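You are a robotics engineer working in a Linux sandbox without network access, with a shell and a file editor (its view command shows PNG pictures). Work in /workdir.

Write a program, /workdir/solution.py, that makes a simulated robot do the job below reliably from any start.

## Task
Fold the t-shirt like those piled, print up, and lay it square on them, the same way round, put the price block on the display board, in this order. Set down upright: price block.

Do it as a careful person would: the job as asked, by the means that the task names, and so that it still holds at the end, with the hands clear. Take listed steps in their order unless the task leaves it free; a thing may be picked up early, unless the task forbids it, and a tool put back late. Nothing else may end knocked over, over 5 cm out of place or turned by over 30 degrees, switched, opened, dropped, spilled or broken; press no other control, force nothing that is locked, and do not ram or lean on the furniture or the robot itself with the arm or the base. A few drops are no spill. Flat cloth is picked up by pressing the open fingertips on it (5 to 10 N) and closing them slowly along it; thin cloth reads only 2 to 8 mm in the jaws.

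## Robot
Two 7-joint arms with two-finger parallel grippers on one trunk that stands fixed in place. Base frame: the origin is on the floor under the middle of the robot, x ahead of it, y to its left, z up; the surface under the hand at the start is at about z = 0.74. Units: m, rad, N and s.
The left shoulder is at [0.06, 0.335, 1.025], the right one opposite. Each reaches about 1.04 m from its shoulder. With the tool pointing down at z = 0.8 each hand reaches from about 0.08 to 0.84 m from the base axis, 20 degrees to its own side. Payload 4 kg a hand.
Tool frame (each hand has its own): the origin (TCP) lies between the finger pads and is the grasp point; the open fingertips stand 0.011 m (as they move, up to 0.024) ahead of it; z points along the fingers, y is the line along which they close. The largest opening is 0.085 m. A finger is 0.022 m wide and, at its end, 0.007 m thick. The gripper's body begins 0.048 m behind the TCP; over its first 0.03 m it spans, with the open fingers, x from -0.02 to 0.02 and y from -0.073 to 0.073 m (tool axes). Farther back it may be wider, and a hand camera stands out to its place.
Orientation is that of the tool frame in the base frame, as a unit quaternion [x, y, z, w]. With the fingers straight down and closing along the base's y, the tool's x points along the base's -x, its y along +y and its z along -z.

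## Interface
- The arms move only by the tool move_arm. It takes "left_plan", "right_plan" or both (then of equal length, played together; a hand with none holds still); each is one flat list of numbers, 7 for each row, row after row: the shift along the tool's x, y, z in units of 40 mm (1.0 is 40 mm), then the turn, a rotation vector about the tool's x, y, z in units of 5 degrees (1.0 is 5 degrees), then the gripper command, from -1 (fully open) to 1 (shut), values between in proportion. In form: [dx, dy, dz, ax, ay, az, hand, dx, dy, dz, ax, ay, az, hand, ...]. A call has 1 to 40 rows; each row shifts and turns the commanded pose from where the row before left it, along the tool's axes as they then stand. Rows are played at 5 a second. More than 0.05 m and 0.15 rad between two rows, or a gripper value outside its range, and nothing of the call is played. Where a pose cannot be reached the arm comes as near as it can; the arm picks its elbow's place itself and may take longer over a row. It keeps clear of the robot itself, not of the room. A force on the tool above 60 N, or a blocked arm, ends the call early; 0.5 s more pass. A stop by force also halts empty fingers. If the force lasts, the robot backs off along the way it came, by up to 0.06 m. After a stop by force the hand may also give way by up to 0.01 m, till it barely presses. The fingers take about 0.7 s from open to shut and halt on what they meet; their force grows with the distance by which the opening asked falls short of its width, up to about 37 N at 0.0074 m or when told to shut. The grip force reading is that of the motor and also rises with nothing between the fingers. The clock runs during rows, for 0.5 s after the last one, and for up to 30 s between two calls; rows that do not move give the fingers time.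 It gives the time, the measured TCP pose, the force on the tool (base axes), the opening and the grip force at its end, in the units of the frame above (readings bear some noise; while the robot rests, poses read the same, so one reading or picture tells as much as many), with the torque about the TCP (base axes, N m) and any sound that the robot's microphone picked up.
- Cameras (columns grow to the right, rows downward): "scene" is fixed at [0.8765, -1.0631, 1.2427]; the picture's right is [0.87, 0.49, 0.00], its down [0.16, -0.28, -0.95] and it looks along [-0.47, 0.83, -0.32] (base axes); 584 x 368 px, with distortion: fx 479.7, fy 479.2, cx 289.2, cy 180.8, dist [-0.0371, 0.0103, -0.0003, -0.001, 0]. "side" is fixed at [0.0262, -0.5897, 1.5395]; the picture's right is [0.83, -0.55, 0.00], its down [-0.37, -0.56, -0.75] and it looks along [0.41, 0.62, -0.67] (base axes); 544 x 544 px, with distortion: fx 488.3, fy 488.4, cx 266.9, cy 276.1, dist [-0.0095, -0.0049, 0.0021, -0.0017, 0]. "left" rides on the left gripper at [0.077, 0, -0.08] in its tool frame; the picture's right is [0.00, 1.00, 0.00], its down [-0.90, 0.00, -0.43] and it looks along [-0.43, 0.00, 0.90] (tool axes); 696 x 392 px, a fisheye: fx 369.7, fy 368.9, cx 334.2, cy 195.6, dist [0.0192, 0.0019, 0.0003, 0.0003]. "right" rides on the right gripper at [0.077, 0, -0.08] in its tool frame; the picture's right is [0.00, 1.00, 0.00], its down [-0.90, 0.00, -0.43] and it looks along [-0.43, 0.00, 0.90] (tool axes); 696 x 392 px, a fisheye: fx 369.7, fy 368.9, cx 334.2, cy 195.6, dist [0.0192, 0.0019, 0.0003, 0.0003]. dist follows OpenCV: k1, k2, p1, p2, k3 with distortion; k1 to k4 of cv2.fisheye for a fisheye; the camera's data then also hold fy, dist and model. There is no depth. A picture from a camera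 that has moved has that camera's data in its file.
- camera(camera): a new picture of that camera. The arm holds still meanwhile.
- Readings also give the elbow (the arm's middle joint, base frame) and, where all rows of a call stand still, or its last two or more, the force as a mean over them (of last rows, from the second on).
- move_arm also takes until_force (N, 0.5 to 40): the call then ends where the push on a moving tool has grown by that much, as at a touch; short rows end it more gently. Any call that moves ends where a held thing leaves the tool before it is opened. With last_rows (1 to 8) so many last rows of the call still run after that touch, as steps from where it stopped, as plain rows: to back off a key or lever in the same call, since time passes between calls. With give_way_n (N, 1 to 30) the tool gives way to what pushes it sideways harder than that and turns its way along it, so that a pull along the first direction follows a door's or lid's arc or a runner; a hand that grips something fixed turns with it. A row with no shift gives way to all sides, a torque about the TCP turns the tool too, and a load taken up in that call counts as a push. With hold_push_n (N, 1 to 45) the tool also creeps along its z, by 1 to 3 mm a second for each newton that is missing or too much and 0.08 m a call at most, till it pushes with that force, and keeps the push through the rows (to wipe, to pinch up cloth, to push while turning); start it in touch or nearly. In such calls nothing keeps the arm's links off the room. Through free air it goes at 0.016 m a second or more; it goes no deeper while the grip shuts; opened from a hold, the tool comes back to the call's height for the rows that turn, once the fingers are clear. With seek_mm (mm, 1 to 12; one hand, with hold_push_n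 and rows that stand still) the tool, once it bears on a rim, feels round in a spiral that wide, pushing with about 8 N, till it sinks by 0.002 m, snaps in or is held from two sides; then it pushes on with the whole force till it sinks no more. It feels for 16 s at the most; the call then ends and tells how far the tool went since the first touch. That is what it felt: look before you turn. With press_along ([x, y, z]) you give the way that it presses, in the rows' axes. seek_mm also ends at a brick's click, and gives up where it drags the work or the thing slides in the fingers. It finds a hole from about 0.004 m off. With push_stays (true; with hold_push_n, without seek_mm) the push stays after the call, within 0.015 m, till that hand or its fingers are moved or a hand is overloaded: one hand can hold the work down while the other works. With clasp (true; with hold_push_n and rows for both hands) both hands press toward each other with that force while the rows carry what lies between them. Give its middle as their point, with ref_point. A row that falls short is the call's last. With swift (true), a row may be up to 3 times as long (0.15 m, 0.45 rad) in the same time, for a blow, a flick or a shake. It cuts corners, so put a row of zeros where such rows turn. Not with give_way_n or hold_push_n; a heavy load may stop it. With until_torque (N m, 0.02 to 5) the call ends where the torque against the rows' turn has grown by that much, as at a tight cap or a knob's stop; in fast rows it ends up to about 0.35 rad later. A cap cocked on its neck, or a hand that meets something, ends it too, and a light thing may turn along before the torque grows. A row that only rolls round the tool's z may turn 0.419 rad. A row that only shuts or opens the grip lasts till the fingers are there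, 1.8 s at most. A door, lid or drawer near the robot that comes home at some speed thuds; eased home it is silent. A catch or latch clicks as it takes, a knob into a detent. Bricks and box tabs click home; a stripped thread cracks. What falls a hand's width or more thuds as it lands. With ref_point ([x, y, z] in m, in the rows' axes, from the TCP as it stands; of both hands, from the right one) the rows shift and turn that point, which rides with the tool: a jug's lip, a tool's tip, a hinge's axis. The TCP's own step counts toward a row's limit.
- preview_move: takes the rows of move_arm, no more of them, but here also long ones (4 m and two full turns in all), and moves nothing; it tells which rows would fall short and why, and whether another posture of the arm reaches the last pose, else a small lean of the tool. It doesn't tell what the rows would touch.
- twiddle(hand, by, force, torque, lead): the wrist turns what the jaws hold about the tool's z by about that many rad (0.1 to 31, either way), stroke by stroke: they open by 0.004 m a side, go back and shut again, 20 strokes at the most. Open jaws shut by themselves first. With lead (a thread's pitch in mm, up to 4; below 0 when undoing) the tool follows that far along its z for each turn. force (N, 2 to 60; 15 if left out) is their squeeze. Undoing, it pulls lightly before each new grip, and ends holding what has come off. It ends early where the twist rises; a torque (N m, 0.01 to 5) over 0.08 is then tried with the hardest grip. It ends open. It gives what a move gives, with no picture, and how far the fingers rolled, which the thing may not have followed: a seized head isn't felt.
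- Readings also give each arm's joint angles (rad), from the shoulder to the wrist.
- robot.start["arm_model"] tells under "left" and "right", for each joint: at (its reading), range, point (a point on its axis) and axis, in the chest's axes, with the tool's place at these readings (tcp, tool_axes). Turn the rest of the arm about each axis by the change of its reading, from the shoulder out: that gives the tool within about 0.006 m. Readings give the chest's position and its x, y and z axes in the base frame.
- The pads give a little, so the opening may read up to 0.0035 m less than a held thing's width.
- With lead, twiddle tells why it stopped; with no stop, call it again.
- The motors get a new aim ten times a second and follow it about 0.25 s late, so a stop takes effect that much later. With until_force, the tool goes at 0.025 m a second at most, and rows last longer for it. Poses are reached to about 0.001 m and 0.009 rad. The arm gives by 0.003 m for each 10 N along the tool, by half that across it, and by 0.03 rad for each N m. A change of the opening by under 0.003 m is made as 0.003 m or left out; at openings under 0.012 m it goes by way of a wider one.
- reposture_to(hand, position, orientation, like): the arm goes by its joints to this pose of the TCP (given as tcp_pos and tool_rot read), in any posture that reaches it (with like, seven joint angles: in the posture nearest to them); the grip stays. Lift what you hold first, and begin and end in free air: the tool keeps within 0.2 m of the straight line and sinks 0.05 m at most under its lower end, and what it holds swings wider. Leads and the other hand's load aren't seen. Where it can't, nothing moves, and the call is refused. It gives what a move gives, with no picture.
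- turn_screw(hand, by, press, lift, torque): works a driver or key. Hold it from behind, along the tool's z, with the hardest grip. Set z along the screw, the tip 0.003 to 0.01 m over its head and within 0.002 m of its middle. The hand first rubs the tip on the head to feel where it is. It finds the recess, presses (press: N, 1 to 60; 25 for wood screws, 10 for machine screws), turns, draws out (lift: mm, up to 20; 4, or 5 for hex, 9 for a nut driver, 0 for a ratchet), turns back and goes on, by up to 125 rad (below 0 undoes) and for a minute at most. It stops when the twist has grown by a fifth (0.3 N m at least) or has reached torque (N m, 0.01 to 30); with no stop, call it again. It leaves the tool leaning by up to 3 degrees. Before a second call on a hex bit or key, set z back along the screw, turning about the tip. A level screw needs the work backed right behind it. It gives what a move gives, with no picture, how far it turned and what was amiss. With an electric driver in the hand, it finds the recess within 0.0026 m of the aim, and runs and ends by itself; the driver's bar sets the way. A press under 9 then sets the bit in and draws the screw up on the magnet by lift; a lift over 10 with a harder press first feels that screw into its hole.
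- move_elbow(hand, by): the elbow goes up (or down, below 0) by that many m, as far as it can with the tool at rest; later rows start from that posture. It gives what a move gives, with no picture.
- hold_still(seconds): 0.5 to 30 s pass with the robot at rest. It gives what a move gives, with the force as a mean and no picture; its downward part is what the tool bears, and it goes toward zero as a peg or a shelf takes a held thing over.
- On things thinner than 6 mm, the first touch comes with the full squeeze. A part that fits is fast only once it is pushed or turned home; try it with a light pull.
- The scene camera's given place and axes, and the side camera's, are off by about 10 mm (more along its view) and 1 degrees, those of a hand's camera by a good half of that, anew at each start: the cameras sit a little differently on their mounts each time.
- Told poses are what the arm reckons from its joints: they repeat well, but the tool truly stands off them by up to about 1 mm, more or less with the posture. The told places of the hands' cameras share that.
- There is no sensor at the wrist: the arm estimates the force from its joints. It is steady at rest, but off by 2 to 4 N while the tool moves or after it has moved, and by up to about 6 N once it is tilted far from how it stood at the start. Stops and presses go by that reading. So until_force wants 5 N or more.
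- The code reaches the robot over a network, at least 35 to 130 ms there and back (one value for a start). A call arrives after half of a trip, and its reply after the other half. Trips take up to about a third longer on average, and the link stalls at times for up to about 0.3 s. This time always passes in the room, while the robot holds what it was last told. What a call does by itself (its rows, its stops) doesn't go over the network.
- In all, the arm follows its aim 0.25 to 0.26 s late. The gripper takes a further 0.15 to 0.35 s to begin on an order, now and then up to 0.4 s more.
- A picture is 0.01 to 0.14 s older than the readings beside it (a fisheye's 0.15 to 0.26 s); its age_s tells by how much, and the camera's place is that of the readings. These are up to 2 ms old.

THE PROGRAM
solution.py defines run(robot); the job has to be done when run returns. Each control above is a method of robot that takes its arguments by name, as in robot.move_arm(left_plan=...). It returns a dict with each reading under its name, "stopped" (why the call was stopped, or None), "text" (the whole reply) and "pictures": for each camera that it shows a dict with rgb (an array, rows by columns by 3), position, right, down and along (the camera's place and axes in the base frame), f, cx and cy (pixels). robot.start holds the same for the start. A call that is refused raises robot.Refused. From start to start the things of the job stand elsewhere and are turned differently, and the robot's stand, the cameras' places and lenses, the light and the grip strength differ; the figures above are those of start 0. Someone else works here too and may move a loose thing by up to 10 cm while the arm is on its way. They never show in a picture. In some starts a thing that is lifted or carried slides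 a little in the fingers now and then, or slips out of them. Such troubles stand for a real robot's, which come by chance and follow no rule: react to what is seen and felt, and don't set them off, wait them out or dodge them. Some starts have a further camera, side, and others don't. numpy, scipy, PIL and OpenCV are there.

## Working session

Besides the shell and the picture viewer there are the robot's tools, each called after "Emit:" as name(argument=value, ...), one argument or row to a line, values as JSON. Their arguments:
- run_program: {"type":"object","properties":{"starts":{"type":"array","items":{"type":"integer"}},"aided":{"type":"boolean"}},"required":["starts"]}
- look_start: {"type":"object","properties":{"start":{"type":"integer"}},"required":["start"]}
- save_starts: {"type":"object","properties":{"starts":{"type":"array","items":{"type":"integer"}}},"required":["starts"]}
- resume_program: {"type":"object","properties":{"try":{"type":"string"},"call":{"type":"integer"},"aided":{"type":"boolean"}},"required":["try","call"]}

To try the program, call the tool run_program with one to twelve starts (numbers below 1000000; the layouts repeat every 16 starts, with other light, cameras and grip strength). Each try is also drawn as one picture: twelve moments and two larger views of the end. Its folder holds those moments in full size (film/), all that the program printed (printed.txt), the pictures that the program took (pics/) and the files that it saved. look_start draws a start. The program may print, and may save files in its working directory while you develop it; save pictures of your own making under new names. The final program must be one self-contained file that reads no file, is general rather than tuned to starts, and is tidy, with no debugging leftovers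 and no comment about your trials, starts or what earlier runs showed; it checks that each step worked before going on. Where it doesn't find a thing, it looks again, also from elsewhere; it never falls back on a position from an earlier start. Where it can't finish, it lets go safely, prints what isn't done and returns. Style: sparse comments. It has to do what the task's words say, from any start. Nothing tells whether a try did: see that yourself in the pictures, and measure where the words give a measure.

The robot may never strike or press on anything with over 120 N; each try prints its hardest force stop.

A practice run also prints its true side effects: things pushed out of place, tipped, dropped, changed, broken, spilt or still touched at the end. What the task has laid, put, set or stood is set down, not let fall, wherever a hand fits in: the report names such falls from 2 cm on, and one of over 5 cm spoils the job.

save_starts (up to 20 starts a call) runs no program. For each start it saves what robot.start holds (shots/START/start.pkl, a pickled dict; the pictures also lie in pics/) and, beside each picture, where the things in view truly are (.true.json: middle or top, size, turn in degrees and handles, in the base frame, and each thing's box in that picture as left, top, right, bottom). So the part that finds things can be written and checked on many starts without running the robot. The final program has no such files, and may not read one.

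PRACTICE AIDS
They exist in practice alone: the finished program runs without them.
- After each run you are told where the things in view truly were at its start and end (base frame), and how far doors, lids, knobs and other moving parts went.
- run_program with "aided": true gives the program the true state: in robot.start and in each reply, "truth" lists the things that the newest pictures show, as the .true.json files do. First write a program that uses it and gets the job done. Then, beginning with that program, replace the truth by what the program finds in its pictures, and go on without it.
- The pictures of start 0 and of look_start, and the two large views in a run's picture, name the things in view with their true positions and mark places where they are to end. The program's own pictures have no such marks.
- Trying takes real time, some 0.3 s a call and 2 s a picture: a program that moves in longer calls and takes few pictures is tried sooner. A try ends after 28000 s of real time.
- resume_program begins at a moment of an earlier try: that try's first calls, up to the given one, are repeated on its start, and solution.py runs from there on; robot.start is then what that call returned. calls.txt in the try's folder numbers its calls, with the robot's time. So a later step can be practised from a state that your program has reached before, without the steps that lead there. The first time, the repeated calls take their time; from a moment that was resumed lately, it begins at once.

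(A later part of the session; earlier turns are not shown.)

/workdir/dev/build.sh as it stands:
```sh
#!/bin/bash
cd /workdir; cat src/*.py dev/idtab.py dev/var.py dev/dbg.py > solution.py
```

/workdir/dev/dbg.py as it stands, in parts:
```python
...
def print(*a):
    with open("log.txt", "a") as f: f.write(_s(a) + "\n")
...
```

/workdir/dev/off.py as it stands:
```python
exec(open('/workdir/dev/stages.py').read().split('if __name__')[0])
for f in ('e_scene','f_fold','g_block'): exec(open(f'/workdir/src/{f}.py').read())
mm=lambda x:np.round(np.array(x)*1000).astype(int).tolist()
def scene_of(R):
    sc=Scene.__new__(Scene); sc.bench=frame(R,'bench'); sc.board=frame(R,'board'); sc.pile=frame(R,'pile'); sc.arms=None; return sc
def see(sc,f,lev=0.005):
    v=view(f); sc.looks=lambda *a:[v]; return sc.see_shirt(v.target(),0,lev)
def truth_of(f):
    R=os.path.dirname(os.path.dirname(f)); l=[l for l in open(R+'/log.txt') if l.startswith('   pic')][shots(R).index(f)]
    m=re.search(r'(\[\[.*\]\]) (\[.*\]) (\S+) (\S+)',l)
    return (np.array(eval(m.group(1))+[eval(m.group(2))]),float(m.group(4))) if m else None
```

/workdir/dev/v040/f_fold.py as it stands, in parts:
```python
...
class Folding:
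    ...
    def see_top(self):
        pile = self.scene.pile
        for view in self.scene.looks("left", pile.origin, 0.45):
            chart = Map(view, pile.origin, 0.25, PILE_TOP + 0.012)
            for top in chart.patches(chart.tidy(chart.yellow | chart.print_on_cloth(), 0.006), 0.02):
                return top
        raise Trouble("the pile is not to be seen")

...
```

```bash
cd /workdir && cat > dev/var.py <<'E'

_insp = Folding.inspect
def _inspect(self):
    if not hasattr(self, "_once"):
        self._once = 1
        self.see_top()
        print(">take_back")
        return False
    _insp(self)
    raise _Done()
Folding.inspect = _inspect
class _Done(BaseException): pass
_unf = Folding.unfold
def _u(self, *a):
    self._n = getattr(self, "_n", 0) + 1
    if self._n > 2: raise _Done()
    _unf(self, *a)
Folding.unfold = _u
_run0 = run
def run(robot):
    with suppress(_Done): _run0(robot)
E
cp dev/var.py dev/var_back.py; dev/build.sh; cat dev/seq.py
```

```text
exec(open('/workdir/dev/off.py').read())
rows=[]; N=int(os.environ.get('N',9))
for R in runs(sys.argv[1]):
    k=R.split('start')[1]
    if len(sys.argv)>2 and k not in sys.argv[2:]: continue
    E=events(R); b=frame(R,'bench'); ims=[]
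    i0=next((i for i,e in enumerate(E) if e[0] in('>unfold','>take_back')),0)
    for i,e in enumerate(E):
        if i>i0 and e[0]=='shirt':
            nxt=[]
            for x in E[i+1:]:
                if x[0]=='shirt': break
                nxt.append(x)
            hem=[x for x in nxt if x[0]=='hem_frame']; pts=[]; t=''
            if hem:
                w=hem[0][2].split(); f=frames(hem[0][2])[0]; t=w[-3][:4]; pts=[f.world(HEM*[int(w[-2]),1])[::3]] if float(w[-3])>0.55 else []
            t+=' '+''.join({'>lay_by_hem':'X' if 'True' in x[2] else 'H','>lay_by_ends':'C','>unfold':'U','>put_down':'!','>fold_side':'F'}.get(x[0],'') for x in nxt)
            ims.append(label(upright(e[1]['any'],b,0.22,0.62,0.58,0.005,0.004,pts),k+' '+t))
    rows+=(ims+[ims[0]*0]*N)[:N]
cv2.imwrite('/tmp/m1.jpg',grid(rows,N))
```

Emit:
run_program(
  starts=[14,30,16,17,20,22,23,25],
  aided=true,
)

```text
start 14: the program ran to its end; ended at 207 s after 82 calls; force stops 0; side effects: none; picture: runs/041_start14/film.png
truly, at the start (base frame, m): yellow t-shirt middle [0.518, 0.024, 0.772], its own corners (two of the hem, then the upper outer ends) [[0.447, -0.013, 0.741], [0.51, 0.024, 0.741], [0.603, -0.046, 0.741], [0.436, 0.071, 0.741]], the middle of its top edge [0.604, 0.037, 0.745], 20% lying open; price block middle [0.414, 0.911, 0.758], turned -81.0 degrees; display board top [0.381, 0.712, 0.752], turned -105.0 degrees; folded yellow t-shirt middle [0.539, 0.667, 0.783], turned -105.0 degrees; folded yellow t-shirt middle [0.542, 0.669, 0.762], turned -106.0 degrees; display board middle [0.507, 0.678, 0.746], turned -105.0 degrees
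truly, at the end (base frame, m): yellow t-shirt middle [0.528, 0.662, 0.807], its own corners (two of the hem, then the upper outer ends) [[0.607, 0.695, 0.795], [0.578, 0.594, 0.797], [0.596, 0.661, 0.803], [0.59, 0.645, 0.803]], the middle of its top edge [0.66, 0.638, 0.79], 28% lying open; price block middle [0.414, 0.911, 0.758], turned -81.0 degrees; display board top [0.381, 0.712, 0.752], turned -105.0 degrees; folded yellow t-shirt middle [0.538, 0.667, 0.783], turned -105.0 degrees; folded yellow t-shirt middle [0.542, 0.669, 0.762], turned -106.0 degrees; display board middle [0.507, 0.678, 0.746], turned -105.0 degrees

start 30: the program ran to its end; ended at 232 s after 86 calls; force stops 0; side effects: none; picture: runs/041_start30/film.png
truly, at the start (base frame, m): yellow t-shirt middle [0.518, 0.024, 0.772], its own corners (two of the hem, then the upper outer ends) [[0.447, -0.013, 0.741], [0.51, 0.024, 0.741], [0.603, -0.046, 0.741], [0.436, 0.071, 0.741]], the middle of its top edge [0.604, 0.037, 0.745], 20% lying open; price block middle [0.414, 0.911, 0.758], turned -81.0 degrees; display board top [0.381, 0.712, 0.752], turned -105.0 degrees; display board middle [0.507, 0.678, 0.746], turned -105.0 degrees; folded yellow t-shirt middle [0.539, 0.667, 0.783], turned -105.0 degrees; folded yellow t-shirt middle [0.542, 0.669, 0.762], turned -106.0 degrees
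truly, at the end (base frame, m): yellow t-shirt middle [0.522, 0.657, 0.806], its own corners (two of the hem, then the upper outer ends) [[0.62, 0.674, 0.798], [0.58, 0.557, 0.798], [0.566, 0.66, 0.81], [0.562, 0.604, 0.799]], the middle of its top edge [0.646, 0.627, 0.795], 28% lying open; price block middle [0.414, 0.911, 0.758], turned -81.0 degrees; display board top [0.381, 0.712, 0.752], turned -105.0 degrees; folded yellow t-shirt middle [0.539, 0.666, 0.783], turned -105.0 degrees; folded yellow t-shirt middle [0.542, 0.669, 0.762], turned -106.0 degrees; display board middle [0.507, 0.678, 0.746], turned -105.0 degrees

start 16: the program ran to its end; ended at 824 s after 283 calls; force stops 0; side effects: none; picture: runs/041_start16/film.png
truly, at the start (base frame, m): yellow t-shirt middle [0.53, -0.367, 0.772], its own corners (two of the hem, then the upper outer ends) [[0.456, -0.396, 0.741], [0.523, -0.366, 0.741], [0.608, -0.445, 0.741], [0.454, -0.311, 0.741]], the middle of its top edge [0.617, -0.363, 0.745], 20% lying open; price block middle [0.403, 0.467, 0.758], turned -84.0 degrees; display board top [0.376, 0.209, 0.752], turned -74.0 degrees; folded yellow t-shirt middle [0.534, 0.253, 0.783], turned -73.0 degrees; folded yellow t-shirt middle [0.536, 0.256, 0.762], turned -74.0 degrees; display board middle [0.501, 0.245, 0.746], turned -74.0 degrees
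truly, at the end (base frame, m): yellow t-shirt middle [0.521, 0.243, 0.807], its own corners (two of the hem, then the upper outer ends) [[0.606, 0.302, 0.798], [0.622, 0.209, 0.799], [0.556, 0.288, 0.819], [0.581, 0.215, 0.801]], the middle of its top edge [0.63, 0.282, 0.795], 28% lying open; price block middle [0.403, 0.467, 0.758], turned -84.0 degrees; display board top [0.376, 0.209, 0.752], turned -74.0 degrees; folded yellow t-shirt middle [0.535, 0.249, 0.783], turned -74.0 degrees; folded yellow t-shirt middle [0.536, 0.256, 0.762], turned -75.0 degrees; display board middle [0.501, 0.245, 0.746], turned -74.0 degrees

start 17: the program ran to its end; ended at 482 s after 178 calls; force stops 0; side effects: none; picture: runs/041_start17/film.png
truly, at the start (base frame, m): yellow t-shirt middle [0.639, -0.446, 0.772], its own corners (two of the hem, then the upper outer ends) [[0.561, -0.434, 0.741], [0.633, -0.441, 0.741], [0.666, -0.553, 0.741], [0.602, -0.359, 0.741]], the middle of its top edge [0.716, -0.487, 0.745], 21% lying open; price block middle [0.585, 0.312, 0.758], turned -87.0 degrees; display board top [0.515, 0.114, 0.752], turned -88.0 degrees; folded yellow t-shirt middle [0.679, 0.118, 0.783], turned -87.0 degrees; display board middle [0.645, 0.119, 0.746], turned -88.0 degrees; folded yellow t-shirt middle [0.681, 0.121, 0.762], turned -89.0 degrees
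truly, at the end (base frame, m): yellow t-shirt middle [0.672, 0.113, 0.807], its own corners (two of the hem, then the upper outer ends) [[0.767, 0.166, 0.799], [0.773, 0.069, 0.802], [0.712, 0.155, 0.813], [0.722, 0.075, 0.811]], the middle of its top edge [0.787, 0.121, 0.795], 27% lying open; price block middle [0.585, 0.312, 0.758], turned -87.0 degrees; display board top [0.515, 0.114, 0.752], turned -88.0 degrees; folded yellow t-shirt middle [0.677, 0.12, 0.783], turned -87.0 degrees; folded yellow t-shirt middle [0.681, 0.121, 0.762], turned -89.0 degrees; display board middle [0.645, 0.119, 0.746], turned -88.0 degrees

start 20: the program ran to its end; ended at 560 s after 200 calls; force stops 0; side effects: none; picture: runs/041_start20/film.png
truly, at the start (base frame, m): yellow t-shirt middle [0.443, -0.579, 0.772], its own corners (two of the hem, then the upper outer ends) [[0.364, -0.569, 0.741], [0.437, -0.575, 0.741], [0.473, -0.685, 0.741], [0.403, -0.493, 0.741]], the middle of its top edge [0.521, -0.617, 0.745], 21% lying open; price block middle [0.411, 0.31, 0.758], turned -92.0 degrees; display board top [0.377, 0.084, 0.752], turned -88.0 degrees; folded yellow t-shirt middle [0.54, 0.087, 0.783], turned -88.0 degrees; display board middle [0.507, 0.088, 0.746], turned -88.0 degrees; folded yellow t-shirt middle [0.543, 0.09, 0.762], turned -89.0 degrees
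truly, at the end (base frame, m): yellow t-shirt middle [0.53, 0.087, 0.81], its own corners (two of the hem, then the upper outer ends) [[0.612, 0.125, 0.795], [0.608, 0.031, 0.8], [0.564, 0.059, 0.826], [0.598, 0.061, 0.816]], the middle of its top edge [0.655, 0.081, 0.794], 26% lying open; price block middle [0.411, 0.31, 0.758], turned -92.0 degrees; display board top [0.377, 0.084, 0.752], turned -88.0 degrees; folded yellow t-shirt middle [0.54, 0.087, 0.783], turned -88.0 degrees; folded yellow t-shirt middle [0.543, 0.09, 0.762], turned -89.0 degrees; display board middle [0.507, 0.088, 0.746], turned -88.0 degrees

start 22: the program ran to its end; ended at 886 s after 305 calls; force stops 0; side effects: none; picture: runs/041_start22/film.png
truly, at the start (base frame, m): yellow t-shirt middle [0.707, -0.388, 0.772], its own corners (two of the hem, then the upper outer ends) [[0.63, -0.367, 0.741], [0.701, -0.383, 0.741], [0.722, -0.497, 0.741], [0.679, -0.298, 0.741]], the middle of its top edge [0.779, -0.436, 0.745], 20% lying open; price block middle [0.599, 0.504, 0.758], turned -114.0 degrees; display board top [0.57, 0.258, 0.752], turned -95.0 degrees; folded yellow t-shirt middle [0.732, 0.241, 0.783], turned -95.0 degrees; display board middle [0.699, 0.246, 0.746], turned -95.0 degrees; folded yellow t-shirt middle [0.735, 0.243, 0.762], turned -96.0 degrees
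truly, at the end (base frame, m): yellow t-shirt middle [0.72, -0.142, 0.744], its own corners (two of the hem, then the upper outer ends) [[0.95, -0.295, 0.748], [0.89, -0.008, 0.763], [0.58, 0.019, 0.752], [0.615, -0.381, 0.742]], the middle of its top edge [0.526, -0.135, 0.746], 93% lying open; price block middle [0.599, 0.504, 0.758], turned -114.0 degrees; display board top [0.57, 0.258, 0.752], turned -95.0 degrees; folded yellow t-shirt middle [0.732, 0.24, 0.783], turned -95.0 degrees; display board middle [0.699, 0.246, 0.746], turned -95.0 degrees; folded yellow t-shirt middle [0.735, 0.243, 0.762], turned -96.0 degrees

start 23: the program ran to its end; ended at 511 s after 184 calls; force stops 0; side effects: none; picture: runs/041_start23/film.png
truly, at the start (base frame, m): yellow t-shirt middle [0.389, -0.446, 0.772], its own corners (two of the hem, then the upper outer ends) [[0.313, -0.467, 0.741], [0.382, -0.444, 0.741], [0.458, -0.532, 0.741], [0.32, -0.382, 0.741]], the middle of its top edge [0.476, -0.451, 0.745], 21% lying open; price block middle [0.358, 0.454, 0.758], turned -83.0 degrees; display board top [0.311, 0.197, 0.752], turned -93.0 degrees; folded yellow t-shirt middle [0.474, 0.187, 0.783], turned -92.0 degrees; folded yellow t-shirt middle [0.477, 0.19, 0.762], turned -94.0 degrees; display board middle [0.441, 0.191, 0.746], turned -93.0 degrees
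truly, at the end (base frame, m): yellow t-shirt middle [0.463, 0.184, 0.806], its own corners (two of the hem, then the upper outer ends) [[0.56, 0.22, 0.795], [0.559, 0.143, 0.798], [0.499, 0.226, 0.806], [0.512, 0.12, 0.804]], the middle of its top edge [0.578, 0.179, 0.795], 26% lying open; price block middle [0.358, 0.454, 0.758], turned -83.0 degrees; display board top [0.311, 0.197, 0.752], turned -93.0 degrees; folded yellow t-shirt middle [0.475, 0.186, 0.783], turned -92.0 degrees; folded yellow t-shirt middle [0.477, 0.19, 0.762], turned -94.0 degrees; display board middle [0.441, 0.191, 0.746], turned -93.0 degrees

start 25: the program ran to its end; ended at 454 s after 167 calls; force stops 0; side effects: none; picture: runs/041_start25/film.png
truly, at the start (base frame, m): yellow t-shirt middle [0.601, -0.461, 0.772], its own corners (two of the hem, then the upper outer ends) [[0.522, -0.471, 0.741], [0.594, -0.458, 0.741], [0.656, -0.556, 0.741], [0.541, -0.388, 0.741]], the middle of its top edge [0.686, -0.479, 0.745], 20% lying open; price block middle [0.585, 0.46, 0.758], turned -72.0 degrees; display board top [0.532, 0.229, 0.752], turned -103.0 degrees; folded yellow t-shirt middle [0.691, 0.191, 0.783], turned -102.0 degrees; display board middle [0.659, 0.2, 0.746], turned -103.0 degrees; folded yellow t-shirt middle [0.694, 0.193, 0.762], turned -103.0 degrees
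truly, at the end (base frame, m): yellow t-shirt middle [0.678, 0.195, 0.807], its own corners (two of the hem, then the upper outer ends) [[0.781, 0.208, 0.8], [0.757, 0.139, 0.802], [0.723, 0.243, 0.817], [0.702, 0.138, 0.806]], the middle of its top edge [0.793, 0.183, 0.795], 26% lying open; price block middle [0.585, 0.46, 0.758], turned -72.0 degrees; display board top [0.532, 0.229, 0.752], turned -103.0 degrees; folded yellow t-shirt middle [0.691, 0.19, 0.783], turned -102.0 degrees; folded yellow t-shirt middle [0.694, 0.193, 0.762], turned -103.0 degrees; display board middle [0.659, 0.2, 0.746], turned -103.0 degrees
```

```bash
cd /workdir; python3 dev/seq.py 041; for r in runs/041_*; do echo $r $(grep -E "^(Trouble in (go|pinch|carry|see|spread|fold_)|inspect|Not done|Traceback)" $r/log.txt | cut -c1-70 | tr '\n' ';'); done
```

```text
runs/041_start14 inspect False #77;Trouble in carry the cloth slipped from the fingers;Not done: fold the t-shirt and lay it on the pile; put the price block;
runs/041_start16 inspect False #80;Trouble in spread the t-shirt would not lie flat;Trouble in fold_and_lay the t-shirt would not lie flat;
runs/041_start17 inspect False #75;
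runs/041_start20 inspect False #84;
runs/041_start22 inspect False #77;Trouble in spread the t-shirt would not lie flat;Trouble in fold_and_lay the t-shirt would not lie flat;Trouble in go a hand did not get there;Trouble in pinch a hand did not get there;Trouble in go a hand did not get there;Trouble in spread a hand did not get there;Trouble in fold_and_lay a hand did not get there;Trouble in go a hand did not get there;Not done: fold the t-shirt and lay it on the pile; put the price block;
runs/041_start23 inspect False #80;
runs/041_start25 inspect False #69;
runs/041_start30 inspect False #77;Trouble in pinch the fingers caught no cloth;Not done: fold the t-shirt and lay it on the pile; put the price block;Traceback (most recent call last):
  File "/workdir/dev/seq.py", line 19, in <module>
    rows+=(ims+[ims[0]*0]*N)[:N]
                ~~~^^^
IndexError: list index out of range
```

View /tmp/m1.jpg

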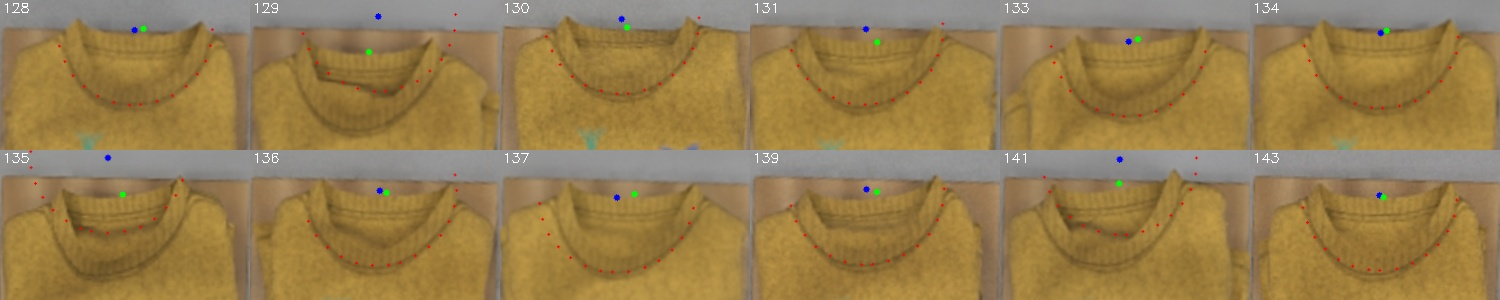

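```bash
cd /workdir && cat src/f_fold.py
```

```text
# ---------------------------------------------------------------- folding

def facing(frame, hand, place, z, forward=0, inward=25, spin=90):
    """The pose of one of two hands that hold an edge between them."""
    lean = forward * frame.ahead - SIDE[hand] * inward * frame.left
    return pose(frame.world(place), z, lean, frame.angle - SIDE[hand] * spin)


def swing(s, to, top, end, lean):
    """The poses that carry a pinched edge over in an arc."""
    return [alter(s, by=((1 - np.cos(np.pi * t)) / 4 + t / 2) * (to - s[:2]), z=top * np.sin(np.pi * t) + end * t,
                  lean=s[3:5] + (lean - s[3:5]) * t, opening=0) for t in np.arange(1, 7) / 6]


def pinned(s, inside):
    """The poses that shut the fingers while the one nearer to the place inside stays put."""
    line = unit(s[5] + 90)
    line *= np.sign(line @ (inside - s[:2]))
    openings = [*np.linspace(s[6], 0.014, 7), 0, 0, 0]
    return [alter(s, by=line * (s[6] - max(was, 0.008)) / 2, opening=now) for was, now in zip(openings, openings[1:])]


def shows_print(shirt):
    return (shirt.mask & shirt.map.print).sum() * shirt.map.cell ** 2 > 0.001


def side_reach(shirt, body, side, start, end):
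    """How far the cloth reaches to one side between two distances from the neck."""
    along, across = body.own(shirt.outline).T
    return (side * across[(along > start) & (along < end)]).max(initial=0)


def inner_side(bench):
    """The side of the bench, left (1) or right, that both arms reach."""
    return 1 if bench.origin[1] < 0 else -1


def hem_frame(shirt, bench):
    """The hem's frame, pointing away from the robot, how well it fits, and whether it is the near (-1) or far end."""
    found = []
    for turn in (0, 90 * inner_side(bench), 180):
        hem, share = shirt.match(HEM, Frame(shirt.middle, bench.angle + turn), range(-44, 45, 4), 0.3)
        gaps = np.mean(shirt.beyond(hem.world(HEM * 0.87 - [0.02, 0])) > 0)
        extra = np.mean(shirt.beyond(hem.world(HEM * [0.7, 1.15] + [0.02, 0])) < 0)
        found.append((hem, share - gaps / 2 - 2 * extra))
    hem, share = max(found, key=lambda f: f[1])
    end = 1 if hem.ahead @ unit(bench.angle + 20 * inner_side(bench)) > 0 else -1
    return Frame(hem.origin, azim(end * hem.ahead)), share, end


def two_ends(shirt, bench):
    """Two places to hang a crumpled shirt from, and how far apart to hold them."""
    outline = shirt.outline
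    if np.ptp(outline, axis=0).max() < 0.3:
        return max(combinations(shirt.corners(), 2), key=lambda c: norm(c[0] - c[1])), 2 * HALF_SPAN
    near = farthest(outline, -bench.ahead)
    apart = np.linalg.norm(outline - near, axis=1)
    return (near, outline[apart.argmax()]), min(apart.max(), 2 * HALF_SPAN)


def flat_frame(shirt, bench):
    """The spread shirt's frame, from the back of the neck to the middle of the hem, and how well its cut fits."""
    rough, share = shirt.match(BODY, Frame(shirt.middle - 0.19 * bench.ahead, bench.angle))
    if share < 0.6:
        return rough, share
    outline = rough.own(shirt.outline)
    tips = [farthest(outline[abs(outline[:, 1] - side * 0.065) < 0.04], [-1, side * 0.15]) for side in (1, -1)]
    hem = [farthest(outline, [1, side]) for side in (1, -1)]
    neck = np.mean(tips, 0) + [0.008, 0]
    return Frame(rough.world(neck), rough.angle + azim(np.mean(hem, 0) - neck)), share


def strip_frame(shirt, body, start, end):
    """The frame of the chest: from the back of the neck down the middle between the folded sides."""
    stations = np.arange(start, end, 0.02)
    middles = [sum(side * side_reach(shirt, body, side, s - 0.01, s + 0.01) for side in (1, -1)) / 2 for s in stations]
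    slope, offset = np.polyfit(stations, middles, 1)
    return at_neck(shirt, Frame(body.world([0, offset]), body.angle + np.degrees(slope)))


def at_neck(shirt, frame):
    """The frame, slid along itself to the back of the neck."""
    outline = frame.own(shirt.outline)
    top = np.mean([outline[outline[:, 1] * side > 0.02, 0].min(initial=LENGTH) for side in (1, -1)])
    return Frame(frame.world([top + 0.008, 0]), frame.angle)


class Folding:
    def __init__(self, scene):
        self.scene, self.arms = scene, scene.arms

    def see(self, along=0.18, height=0.56, level=0.008):
        return self.scene.see_shirt(self.scene.bench.world([along, 0]), height, level)

    def approach(self, spots):
        self.arms.hurry({h: [alter(spots[h], up=0.1) if h in spots else self.scene.parked(h)] for h in HANDS})

    def pinch(self, spots, inside, pinning=False):
        """Pinches up the cloth at the poses; after a miss, a little farther toward the place inside."""
        a = self.arms
        a.raise_elbows()
        for _ in range(3):
            a.go({h: [alter(s, up=0.04), alter(s, up=0.012), s, s] + (pinned(s, inside) if pinning else [alter(s, opening=0)] * 2)
                  for h, s in spots.items()})
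            missed = {h: s for h, s in spots.items() if not a.holds(h, 0.00145)}
            if not missed:
                return
            a.go({h: [alter(a.at[h], up=0.02), alter(s, up=0.04)] for h, s in missed.items()})
            spots = {h: alter(s, by=0.006 * unit(azim(inside - s[:2]))) for h, s in missed.items()}
        raise Trouble("the fingers caught no cloth")

    def carry(self, *stops, step=0.045):
        self.arms.together(*stops, step=step)
        if not all(self.arms.holds(h) for h in stops[0]):
            raise Trouble("the cloth slipped from the fingers")

    def let_go(self, wipes, opening=0.025, rise=0.003):
        """Opens the fingers and wipes the pinched edge flat on the way out."""
        ways = {}
        for h, wipe in wipes.items():
            s = alter(self.arms.at[h], opening=opening)
            ways[h] = [s, s, s, alter(s, by=wipe, up=rise), alter(s, by=wipe * (1 + 0.02 / (norm(wipe) + 1e-6)), up=0.07)]
        self.arms.go(ways)

    def trail(self, hand):
        """Lets the shirt hang from one hand and trails it over the bench, toward that hand's side."""
        a, bench = self.arms, self.scene.bench
        way = ((0.06, -0.12, 0.56), (0.06, -0.12, 0.44), (0.25, 0.1, 0.1), (0.33, 0.17, 0.015))
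        self.carry(*({hand: pose(bench.world([along, SIDE[hand] * across]), z, spin=a.at[hand][5])} for along, across, z in way))
        self.let_go({hand: 0.015 * bench.ahead}, 0.035)

    def put_down(self):
        """Lays whatever cloth the hands hold on the bench, and lets go."""
        a, bench = self.arms, self.scene.bench
        lifting = [h for h in HANDS if a.holds(h) and a.at[h][2] > 0.03]
        opened = {h: alter(a.at[h], opening=max(a.at[h][6], min(a.width(h) + 0.03, OPEN))) for h in HANDS if h not in lifting}
        if opened:
            a.go({h: [s, s, s, alter(s, z=max(s[2], 0.2)), self.scene.parked(h)] for h, s in opened.items()})
        if len(lifting) == 1:
            self.trail(*lifting)
        elif lifting:
            half = norm(a.at["left"][:2] - a.at["right"][:2]) / 2
            a.together(*({h: facing(bench, h, [along, side * half], z) for h, side in SIDE.items()}
                         for along, z in ((0.1, 0.4), (0.02, 0.4), (0.25, 0.1), (0.36, 0.012))))
            self.let_go({h: 0.015 * bench.ahead for h in HANDS}, 0.035)

    @contextmanager
    def trying(self):
        """For a step whose outcome is looked at next."""
        try:
            yield
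        except Trouble:
            self.put_down()

    def is_edge(self, hand, place):
        """Whether the hand's camera still shows the cloth's edge at the place."""
        chart = Map(self.scene.view(hand), place, 0.025, 0.004)
        return 0.1 < chart.cloth.mean() < 0.9

    def lay_by_ends(self, heap, ends, apart):
        """Hangs the shirt from two places on its outline, held that far apart, and lays it out away from the robot."""
        a, bench = self.arms, self.scene.bench
        rightward = unit(bench.angle - 90 + 10 * inner_side(bench))
        corners = dict(zip(HANDS, map(heap.tip, sorted(ends, key=rightward.dot))))
        spots = {h: level_pose(h, c.world([0.012, -0.006]), 0, c.angle + 90, 0.03) for h, c in corners.items()}
        a.hurry({"right": [alter(spots["right"], z=0.16, by=[0.02, -0.1], opening=OPEN)]})
        a.raise_elbows(0.015)
        a.hurry({"left": [alter(spots["left"], z=0.16, by=[0, 0.15]), alter(spots["left"], z=0.07, by=[0, 0.03])]})
        self.pinch({"left": spots["left"]}, heap.middle)
        bunched = norm(ends[0] - ends[1]) < apart - 0.1
        if bunched and not self.is_edge("right", spots["right"][:2]):
            raise Trouble("the t-shirt has been moved")
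        self.pinch({"right": spots["right"]}, heap.middle)
        half = apart / 2 - 0.015

        def stop(along, z, slack=0, forward=0):
            return {h: facing(bench, h, [along, side * (half - slack)], z, forward, 15, 92 - 8 * side) for h, side in SIDE.items()}

        up = {"left": alter(a.at["left"], z=0.11, by=[0, 0.08 * bunched]), "right": alter(a.at["right"], z=0.13)}
        self.carry(up, stop(0.12, 0.38, 0.02), stop(0.0, 0.41, forward=10), *[stop(-0.03, 0.41, forward=10)] * 2)
        a.raise_elbows()
        self.carry(stop(-0.02, 0.36, forward=10), stop(0.06, 0.28), stop(0.25, 0.1), stop(0.36, 0.012), step=0.035)
        self.let_go({h: 0.015 * bench.ahead for h in HANDS}, 0.03)

    def lay_by_hem(self, shirt, hem, end):
        """Hangs the shirt from its hem and lays it out, neck first."""
        a, bench = self.arms, self.scene.bench
        outline = hem.own(shirt.outline)
        outline = outline[(abs(outline[:, 0]) < 0.06) & (abs(outline[:, 1]) < HALF_BODY + 0.03)]
        spots = {h: level_pose(h, hem.world(farthest(outline, [end, side]) - [end * 0.007, side * 0.012]), 0, hem.angle,
                               0.034, -side * 15 * hem.left, hem.angle - 75 * side) for h, side in SIDE.items()}
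        self.approach(spots)
        self.pinch(spots, shirt.middle, pinning=True)
        half = norm(a.at["left"][:2] - a.at["right"][:2]) / 2 + 0.007

        def stop(along, z, forward=0):
            return {h: facing(bench, h, [along, side * half], z, forward, 15) for h, side in SIDE.items()}

        up = {h: alter(a.at[h], z=0.06, by=-end * 0.015 * hem.ahead + side * 0.007 * hem.left) for h, side in SIDE.items()}
        self.carry(up, stop(0.2 + 0.08 * end, 0.27), stop(0.14, 0.47, 10), stop(-0.06, 0.47, 10))
        a.raise_elbows()
        self.carry(stop(-0.05, 0.42, 10), stop(0.08, 0.28), stop(0.28, 0.09), stop(0.38, 0.03), stop(0.425, 0.006))
        self.let_go({h: 0.03 * bench.ahead for h in HANDS})

    def spread(self, shirt):
        """Lays the shirt out flat, print down, its neck toward the robot."""
        bench = self.scene.bench
        rumpled = 0
        for _ in range(10):
            body, flat = flat_frame(shirt, bench)
            face_up = shows_print(shirt)
            if flat > 0.7 and not face_up:
                sleeves = min(side_reach(shirt, body, side, 0, 0.22) for side in (1, -1))
                if flat > 0.85 - 0.025 * rumpled and sleeves > 0.195 - 0.01 * rumpled:
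                    return shirt, body
                rumpled += 1
            hem, share, end = hem_frame(shirt, bench)
            with self.trying():
                if share < 0.55:
                    self.lay_by_ends(shirt, *two_ends(shirt, bench))
                elif flat > 0.7 and face_up and end > 0:
                    # Laid by its side, it is next taken with the hands swapped.
                    ends = [farthest(shirt.outline, unit(body.angle + turn * inner_side(bench))) for turn in (105, 35)]
                    self.lay_by_ends(shirt, ends, norm(ends[0] - ends[1]))
                else:
                    self.lay_by_hem(shirt, hem, end)
            shirt = self.see(level=0.005)
        raise Trouble("the t-shirt would not lie flat")

    def turn_in(self, hand, shirt, body, spot, to, closing, end, arc):
        """Carries a spot of the hand's side of the shirt over to another; both are (from the neck, outward)."""
        side, out = SIDE[hand], SIDE[hand] * body.left
        s = level_pose(hand, body.world(np.multiply(spot, [1, side])), 0, body.angle + side * closing, 0.032, spin_near=0)
        self.approach({hand: s})
        self.pinch({hand: s}, shirt.middle)
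        top = arc * max(spot[1] - to[1], 0.11) / 2
        self.carry(*({hand: w} for w in swing(s, body.world(np.multiply(to, [1, side])), top, end, 35 * out)))
        self.let_go({hand: -0.02 * out})

    def fold_side(self, hand, shirt, body):
        side, half = SIDE[hand], PILE_SIZE[1] / 2
        span = side_reach(shirt, body, side, 0, 0.22)
        for attempt in range(6):
            outline = body.own(shirt.outline) * [1, side]
            skirt, sleeve = side_reach(shirt, body, side, 0.27, 0.5), side_reach(shirt, body, side, 0, 0.27)
            edge = side_reach(shirt, body, side, 0.37, 0.39)
            allowed = half + 0.022 + 0.005 * max(attempt - 3, 0)
            if max(skirt, sleeve) < allowed:
                return shirt, body
            with self.trying():
                if edge > HALF_BODY - 0.02 or attempt == 0:
                    self.turn_in(hand, shirt, body, [0.38, edge - 0.01], [0.386, 0.03], 90, 0.008, 0.9)
                elif sleeve >= allowed:
                    cuff = farthest(outline[outline[:, 0] < 0.27], unit(100))
                    reach = max(span, (span + HALF_SPAN) / 2) if attempt == 1 else cuff[1]
                    self.turn_in(hand, shirt, body, cuff - [-0.002, 0.013], [0.083, 2 * half + 0.012 - reach], 75, 0.016, 0.7)
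                else:
                    bulge = farthest(outline[outline[:, 0] > 0.27], unit(90))
                    self.turn_in(hand, shirt, body, bulge - [0, 0.01], [bulge[0], 2 * half - bulge[1]], 90, 0.01, 0.9)
            shirt = self.see()
            if hand == "right":
                body, _ = shirt.match(BODY[BODY[:, 1] > -0.07], body, range(-8, 9, 4))
        raise Trouble("a side of the t-shirt would not stay folded")

    def fold_in_half(self, shirt, body):
        a = self.arms
        outline = body.own(shirt.outline)
        spots = {h: level_pose(h, body.world(farthest(outline, [1, side]) - [0.008, side * 0.016]), 0, body.angle, 0.036,
                               -side * 25 * body.left, -80 * side) for h, side in SIDE.items()}
        self.approach(spots)
        self.pinch(spots, shirt.middle, pinning=True)
        half = norm(a.at["left"][:2] - a.at["right"][:2]) / 2 + 0.003
        self.carry({h: alter(a.at[h], z=0.05, by=-0.02 * body.ahead) for h in HANDS},
                   *({h: facing(body, h, [along, side * half], z) for h, side in SIDE.items()}
                     for along, z in ((0.335, 0.12), (0.22, 0.15))))
        a.raise_elbows()
        # A thick pinch, or a hand that leant far, has gathered cloth from farther up and leaves more of it beyond.
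        beyond = {h: (0.405 - body.own(s[:2])[0]) / 2 + 7 * a.width(h) + 0.001 * (s[3:5] @ body.ahead) for h, s in spots.items()}
        self.carry(*({h: facing(body, h, [along + np.clip(beyond[h], 0.02, 0.07), side * half - 0.004], z, forward)
                      for h, side in SIDE.items()} for along, z, forward in ((0.06, 0.12, 5), (0.013, 0.065, 10), (-0.012, 0.018, 15))))
        self.let_go({h: np.zeros(2) for h in HANDS}, 0.035)

    def see_collar(self, *views):
        """Where the neck of the topmost shirt lies on the pile."""
        pile = self.scene.pile
        aside = [abs(pile.own(view.origin[:2])[1]) for view in views]
        charts = [Map(view, pile.world([0.07, 0]), 0.14, PILE_TOP + 0.017)
                  for view, off in zip(views, aside) if off <= max(min(aside), 0.06)]
        seams = sum(chart.seams() for chart in charts)
        collar, _ = charts[0].search(seams, COLLAR, pile.angle + np.arange(168, 193, 4), pile.world([0.11, 0]), 0.045)
        return pile.own(collar.origin)

    def take_by_fold(self, shirt, body):
        """Lifts the packet by the two ends of its fold. Tells where each hand holds it."""
        a, pile = self.arms, self.scene.pile
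        outline = body.own(shirt.outline)
        fold = outline[outline[:, 0] > outline[:, 0].max() - 0.05]
        spots, inward = {}, {}
        for h, side in SIDE.items():
            across = side * ((side * fold[:, 1]).max() - 0.036)
            edge = outline[abs(outline[:, 1] - across) < 0.01, 0].max()
            needed = -side * fit(h, facing(pile, h, [-0.09, across], PILE_TOP))[3:5] @ pile.left
            inward[h] = np.clip(needed - 10, 28, 57)
            spots[h] = level_pose(h, body.world([edge - 0.016, across]), 0, body.angle, 0.046,
                                  -side * inward[h] * body.left, -80 * side)
        self.approach(spots)
        self.pinch(spots, body.origin)
        grip = {h: body.own(a.at[h][:2]) for h in HANDS}
        skew = (grip["left"][0] - grip["right"][0]) / 2
        self.carry({h: alter(a.at[h], z=0.07, by=-0.02 * body.ahead) for h in HANDS},
                   *({h: facing(body, h, [along, grip[h][1]], z + side * skew, 0, inward[h]) for h, side in SIDE.items()}
                     for along, z in ((0.12, 0.17), (0.06, 0.24), (0.06, 0.3))))
        # The collar swings toward a hand that leans farther than the other.
        return {h: grip[h] - [0.0002 * (inward[h] - inward[OTHER[h]]), 0] for h in HANDS}

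    def lay_on_pile(self, shirt, body):
        """Draws the hanging packet, collar last, over the pile's far edge, which turns it print up."""
        a, pile = self.arms, self.scene.pile
        grip = self.take_by_fold(shirt, body)
        hang, middle = (grip["left"] + grip["right"]) / 2
        skew, half = (grip["left"] - grip["right"]) / 2
        length = body.own(shirt.outline)[:, 0].max()
        goal = Frame(pile.world([length / 2 - hang - 0.003, middle / 2]), pile.angle)

        def stop(along, z, forward=20):
            steep = min(z / hang, 1)
            return {h: facing(goal, h, [along - side * skew * np.sqrt(1 - steep ** 2), side * half],
                              PILE_TOP + z + side * skew * steep, forward, 28) for h, side in SIDE.items()}

        shifted = 0
        for attempt in range(3):
            a.raise_elbows()
            self.carry(stop(hang + 0.07, hang + 0.07), *[stop(hang + 0.07, hang + 0.04)] * 3)
            self.carry(stop(hang + 0.07, hang - 0.02), stop(hang + 0.035, hang - 0.045), stop(hang - 0.03, 0.11),
                       stop(0.085, 0.08), stop(0.012, 0.04, 10), step=0.03)
            off = self.see_collar(*map(self.scene.view, HANDS))[1]
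            shift = np.clip(shifted - off, -0.025, 0.025) - shifted
            if abs(shift) < 0.012 + 0.004 * attempt or attempt == 2:
                break
            self.carry(stop(0.07, 0.115), stop(hang - 0.04, hang - 0.01), stop(hang + 0.01, hang + 0.06))
            shifted += shift
            skew += 0.8 * shift * half / hang
            goal.origin += shift / 4 * pile.left
        self.carry(stop(0, 0.012, 35), step=0.03)
        self.leave_fold()

    def leave_fold(self):
        """Opens the fingers and draws them back over the fold without dragging it."""
        a, pile = self.arms, self.scene.pile
        ways = {}
        for h in HANDS:
            s = alter(a.at[h], opening=0.04)
            front_tip = s[2] + 0.047 * max(tool_axes(s[3:5], s[5])[:2, 2] @ pile.ahead, 0)
            ways[h] = [s, s, s] + [alter(s, by=-back * pile.ahead, up=max(PILE_TOP + z - front_tip, 0))
                                   for back, z in ((0.008, 0.038), (0.05, 0.046), (0.06, 0.12))]
        a.go(ways, 0.02)
        a.go({h: [alter(a.at[h], z=0.22, by=[0.05, 0.04 * side], lean=(0, -20 * side))] for h, side in SIDE.items()})

    def see_top(self):
        pile = self.scene.pile
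        for view in self.scene.looks("left", pile.origin, 0.45):
            chart = Map(view, pile.origin, 0.25, PILE_TOP + 0.012)
            for top in chart.patches(chart.tidy(chart.yellow | chart.print_on_cloth(), 0.006), 0.02):
                return top
        raise Trouble("the pile is not to be seen")

    def pat_in(self, along, across):
        """Nudges cloth that juts out at the pile's side back in line, with the flanks of the fingers."""
        pile, flush = self.scene.pile, PILE_SIZE[1] / 2 - 0.002

        def beside(out, z):
            return pose(pile.world([along - 0.018, np.sign(across) * (out + 0.011)]), PILE_TOP + z, (0, 0), pile.angle - 90, 0.025)

        clear = abs(across) + 0.014
        self.arms.hurry({"left": [beside(clear, 0.09)]})
        self.arms.go({"left": [beside(clear, -0.009), *[beside(flush, -0.009)] * 3, beside(clear, -0.009), beside(clear, 0.06)]}, 0.01)

    def inspect(self):
        """Evens up the pile. Whether the shirt then lies print up, its edges on the pile's and its collar in the middle."""
        pile = self.scene.pile
        top = self.see_top()
        for _ in range(2):
            edges = [farthest(pile.own(top.outline), [0, side]) for side in (1, -1)]
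            jutting = [p for p in edges if 0.006 < abs(p[1]) - PILE_SIZE[1] / 2 < 0.035]
            if not jutting:
                break
            for place in jutting:
                self.pat_in(*place)
            top = self.see_top()
        outline = pile.own(top.outline)
        beyond = np.array([-outline.min(0), outline.max(0)]) - PILE_SIZE / 2
        errors = [*beyond.ravel(), *beyond.sum(0), self.see_collar(top.map.view)[1]]
        return shows_print(top) and max(map(abs, errors)) < 0.025

    def unfold(self, place, z, inside):
        """Lifts the shirt by one pinch, so that it falls open, and lays it on the bench."""
        spot = level_pose("left", place, z, azim(inside - place), 0.026)
        self.approach({"left": spot})
        self.pinch({"left": spot}, inside)
        self.carry(*({"left": pose(inside, height, spin=spot[5])} for height in (0.25, 0.54)))
        self.trail("left")

    def fold_and_lay(self, shirt):
        shirt, body = self.spread(shirt)
        for hand in ("right", "left"):
            shirt, body = self.fold_side(hand, shirt, body)
        body = strip_frame(shirt, body, 0.06, 0.23)
        self.fold_in_half(shirt, body)
        self.scene.see_pile(self.scene.pile.origin)
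        shirt = self.see(0.13, 0.4, 0.012)
        body = strip_frame(shirt, at_neck(shirt, body), 0.04, 0.19)
        if abs(np.ptp(body.own(shirt.outline), axis=0) - PILE_SIZE).max() > 0.05:
            raise Trouble("the t-shirt would not fold in half")
        self.lay_on_pile(shirt, body)

    def run(self):
        scene = self.scene
        shirt = scene.see_shirt(scene.survey(), 0.34, 0.004)
        for tries_left in (2, 1, 0):
            try:
                self.fold_and_lay(shirt)
            except Trouble:
                if not tries_left:
                    raise
                self.put_down()
                shirt = self.see()
                tip = farthest(shirt.outline, unit(scene.bench.angle + 165))
                self.unfold(tip + 0.008 * scene.bench.ahead, 0, shirt.middle)
            else:
                if self.inspect():
                    return
                if not tries_left:
                    print("Not done: the t-shirt does not lie quite square on the pile.")
                    return
                self.unfold(scene.pile.world([0.08, -0.05]), PILE_TOP + 0.002, scene.pile.origin)
            shirt = self.see()
```

```bash
cd /workdir && cat src/g_block.py; cat dev/var.py; cat dev/build.sh; wc src/*.py
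```

```text
# ---------------------------------------------------------------- the price block

class Pricing:
    def __init__(self, scene):
        self.scene, self.arms = scene, scene.arms
        board = scene.board
        free = (-BOARD_SIZE[0] / 2, board.own(scene.pile.origin)[0] - PILE_SIZE[0] / 2 - 0.01)
        self.goal = Frame(board.world([np.mean(free), 0]), board.angle)

    def on_board(self, xy):
        return (abs(self.scene.board.own(xy)) < BOARD_SIZE / 2).all()

    def spot(self, view, near, reach):
        """The block's frame and whether it stands upright; None if the picture doesn't show it."""
        chart = Map(view, near, reach, BLOCK[2], 0.002)
        for rough in chart.patches(chart.red, 0.0008):
            close = Map(view, rough.middle, 0.08, BLOCK[2] + BOARD_TOP * self.on_board(rough.middle), 0.001)
            for patch in close.patches(close.red, 0.0008):
                block, misfit = fit_box(patch, BLOCK)
                if misfit < 0.006:
                    return block, misfit < fit_box(patch, BLOCK[::-1])[1] + 0.0003
        return None

    def find(self):
        near = self.scene.board.world([-0.08, 0.06])
        for view in self.scene.looks("left", near, 0.38):
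            found = self.scene.see_board(view, near) and self.spot(view, near, 0.4)
            if found:
                return found
        raise Trouble("the price block is not to be seen")

    def move(self, block):
        a, goal = self.arms, self.goal
        squeezed, lean = BLOCK[1] - 0.012, 0

        def hand_at(frame, z, opening, tilt=None):
            return pose(frame.origin, z + 0.007, (lean if tilt is None else tilt) * frame.ahead, frame.angle, opening)

        def check_grip():
            if abs(a.width("left") - BLOCK[1]) > 0.006:
                raise Trouble("the price block is not in the fingers")

        for _ in range(5):
            lean = min((8, 4, 0, -4, -8, 16, 24),
                       key=lambda t: max(0, *(max(strain("left", hand_at(f, 0, BLOCK[1], t))) for f in (block, goal))))
            floor = BOARD_TOP * self.on_board(block.origin)
            clear = alter(a.at["left"], z=max(a.at["left"][2], 0.13))
            a.go({"left": [clear, hand_at(block, 0.12, OPEN)] + [hand_at(block, floor + 0.045, OPEN)] * 2})
            found = self.spot(self.scene.view("left"), block.origin, 0.2)
            if not found:
                raise Trouble("the price block has been moved")
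            before, block = block, found[0]
            if norm(before.origin - block.origin) < 0.012:
                break
        a.go({"left": [hand_at(block, floor + z, 0.075) for z in (0.045, 0)] + [hand_at(block, floor, squeezed)] * 4}, 0.02)
        check_grip()
        along, across = goal.own(block.origin)
        aside = np.sign(across) * max(abs(across), 0.18)
        round_pile = [[along, aside], [-0.004, aside]] if along > 0.015 else []
        way = [block, *(Frame(goal.world(p), goal.angle) for p in round_pile), goal]
        a.go({"left": [hand_at(f, BOARD_TOP + 0.02, squeezed) for f in way]}, 0.025)
        check_grip()
        a.feel("left", hand_at(goal, BOARD_TOP - 0.004, squeezed), 6)

    def let_go(self):
        s = alter(self.arms.at["left"], opening=0.078)
        self.arms.go({"left": [s, s, s, alter(s, up=0.04), alter(s, z=max(s[2] + 0.04, 0.17))]}, 0.03)

    def run(self):
        for tries_left in range(5, -1, -1):
            block, upright = self.find()
            if self.on_board(block.world(rectangle(BLOCK[:2]))) and norm(block.origin - self.goal.origin) < 0.02:
                if not upright:
                    raise Trouble("the price block has fallen over")
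                return
            if tries_left:
                with suppress(Trouble):
                    self.move(block)
                self.let_go()
        raise Trouble("the price block would not stay in the fingers")


def run(robot):
    to_do = ["fold the t-shirt and lay it on the pile", "put the price block on the display board"]
    scene = Scene(robot, Arms(robot))
    folding = Folding(scene)
    try:
        folding.run()
        to_do.pop(0)
        Pricing(scene).run()
    except (Trouble, robot.Refused) as trouble:
        with suppress(Trouble, robot.Refused):
            folding.put_down()
        print(f"Not done: {'; '.join(to_do)} ({trouble}).")

_insp = Folding.inspect
def _inspect(self):
    if not hasattr(self, "_once"):
        self._once = 1
        self.see_top()
        print(">take_back")
        return False
    _insp(self)
    raise _Done()
Folding.inspect = _inspect
class _Done(BaseException): pass
_unf = Folding.unfold
def _u(self, *a):
    self._n = getattr(self, "_n", 0) + 1
    if self._n > 2: raise _Done()
    _unf(self, *a)
Folding.unfold = _u
_run0 = run
def run(robot):
    with suppress(_Done): _run0(robot)
#!/bin/bash
cd /workdir; cat src/*.py dev/idtab.py dev/var.py dev/dbg.py > solution.py
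   40   128   994 src/a_head.py
  208  1305  9901 src/b_arm.py
  204  1156  9893 src/c_view.py
   37   249  1828 src/d_shapes.py
   94   510  4534 src/e_scene.py
  437  2855 23392 src/f_fold.py
   94   454  4345 src/g_block.py
 1114  6657 54887 total
```

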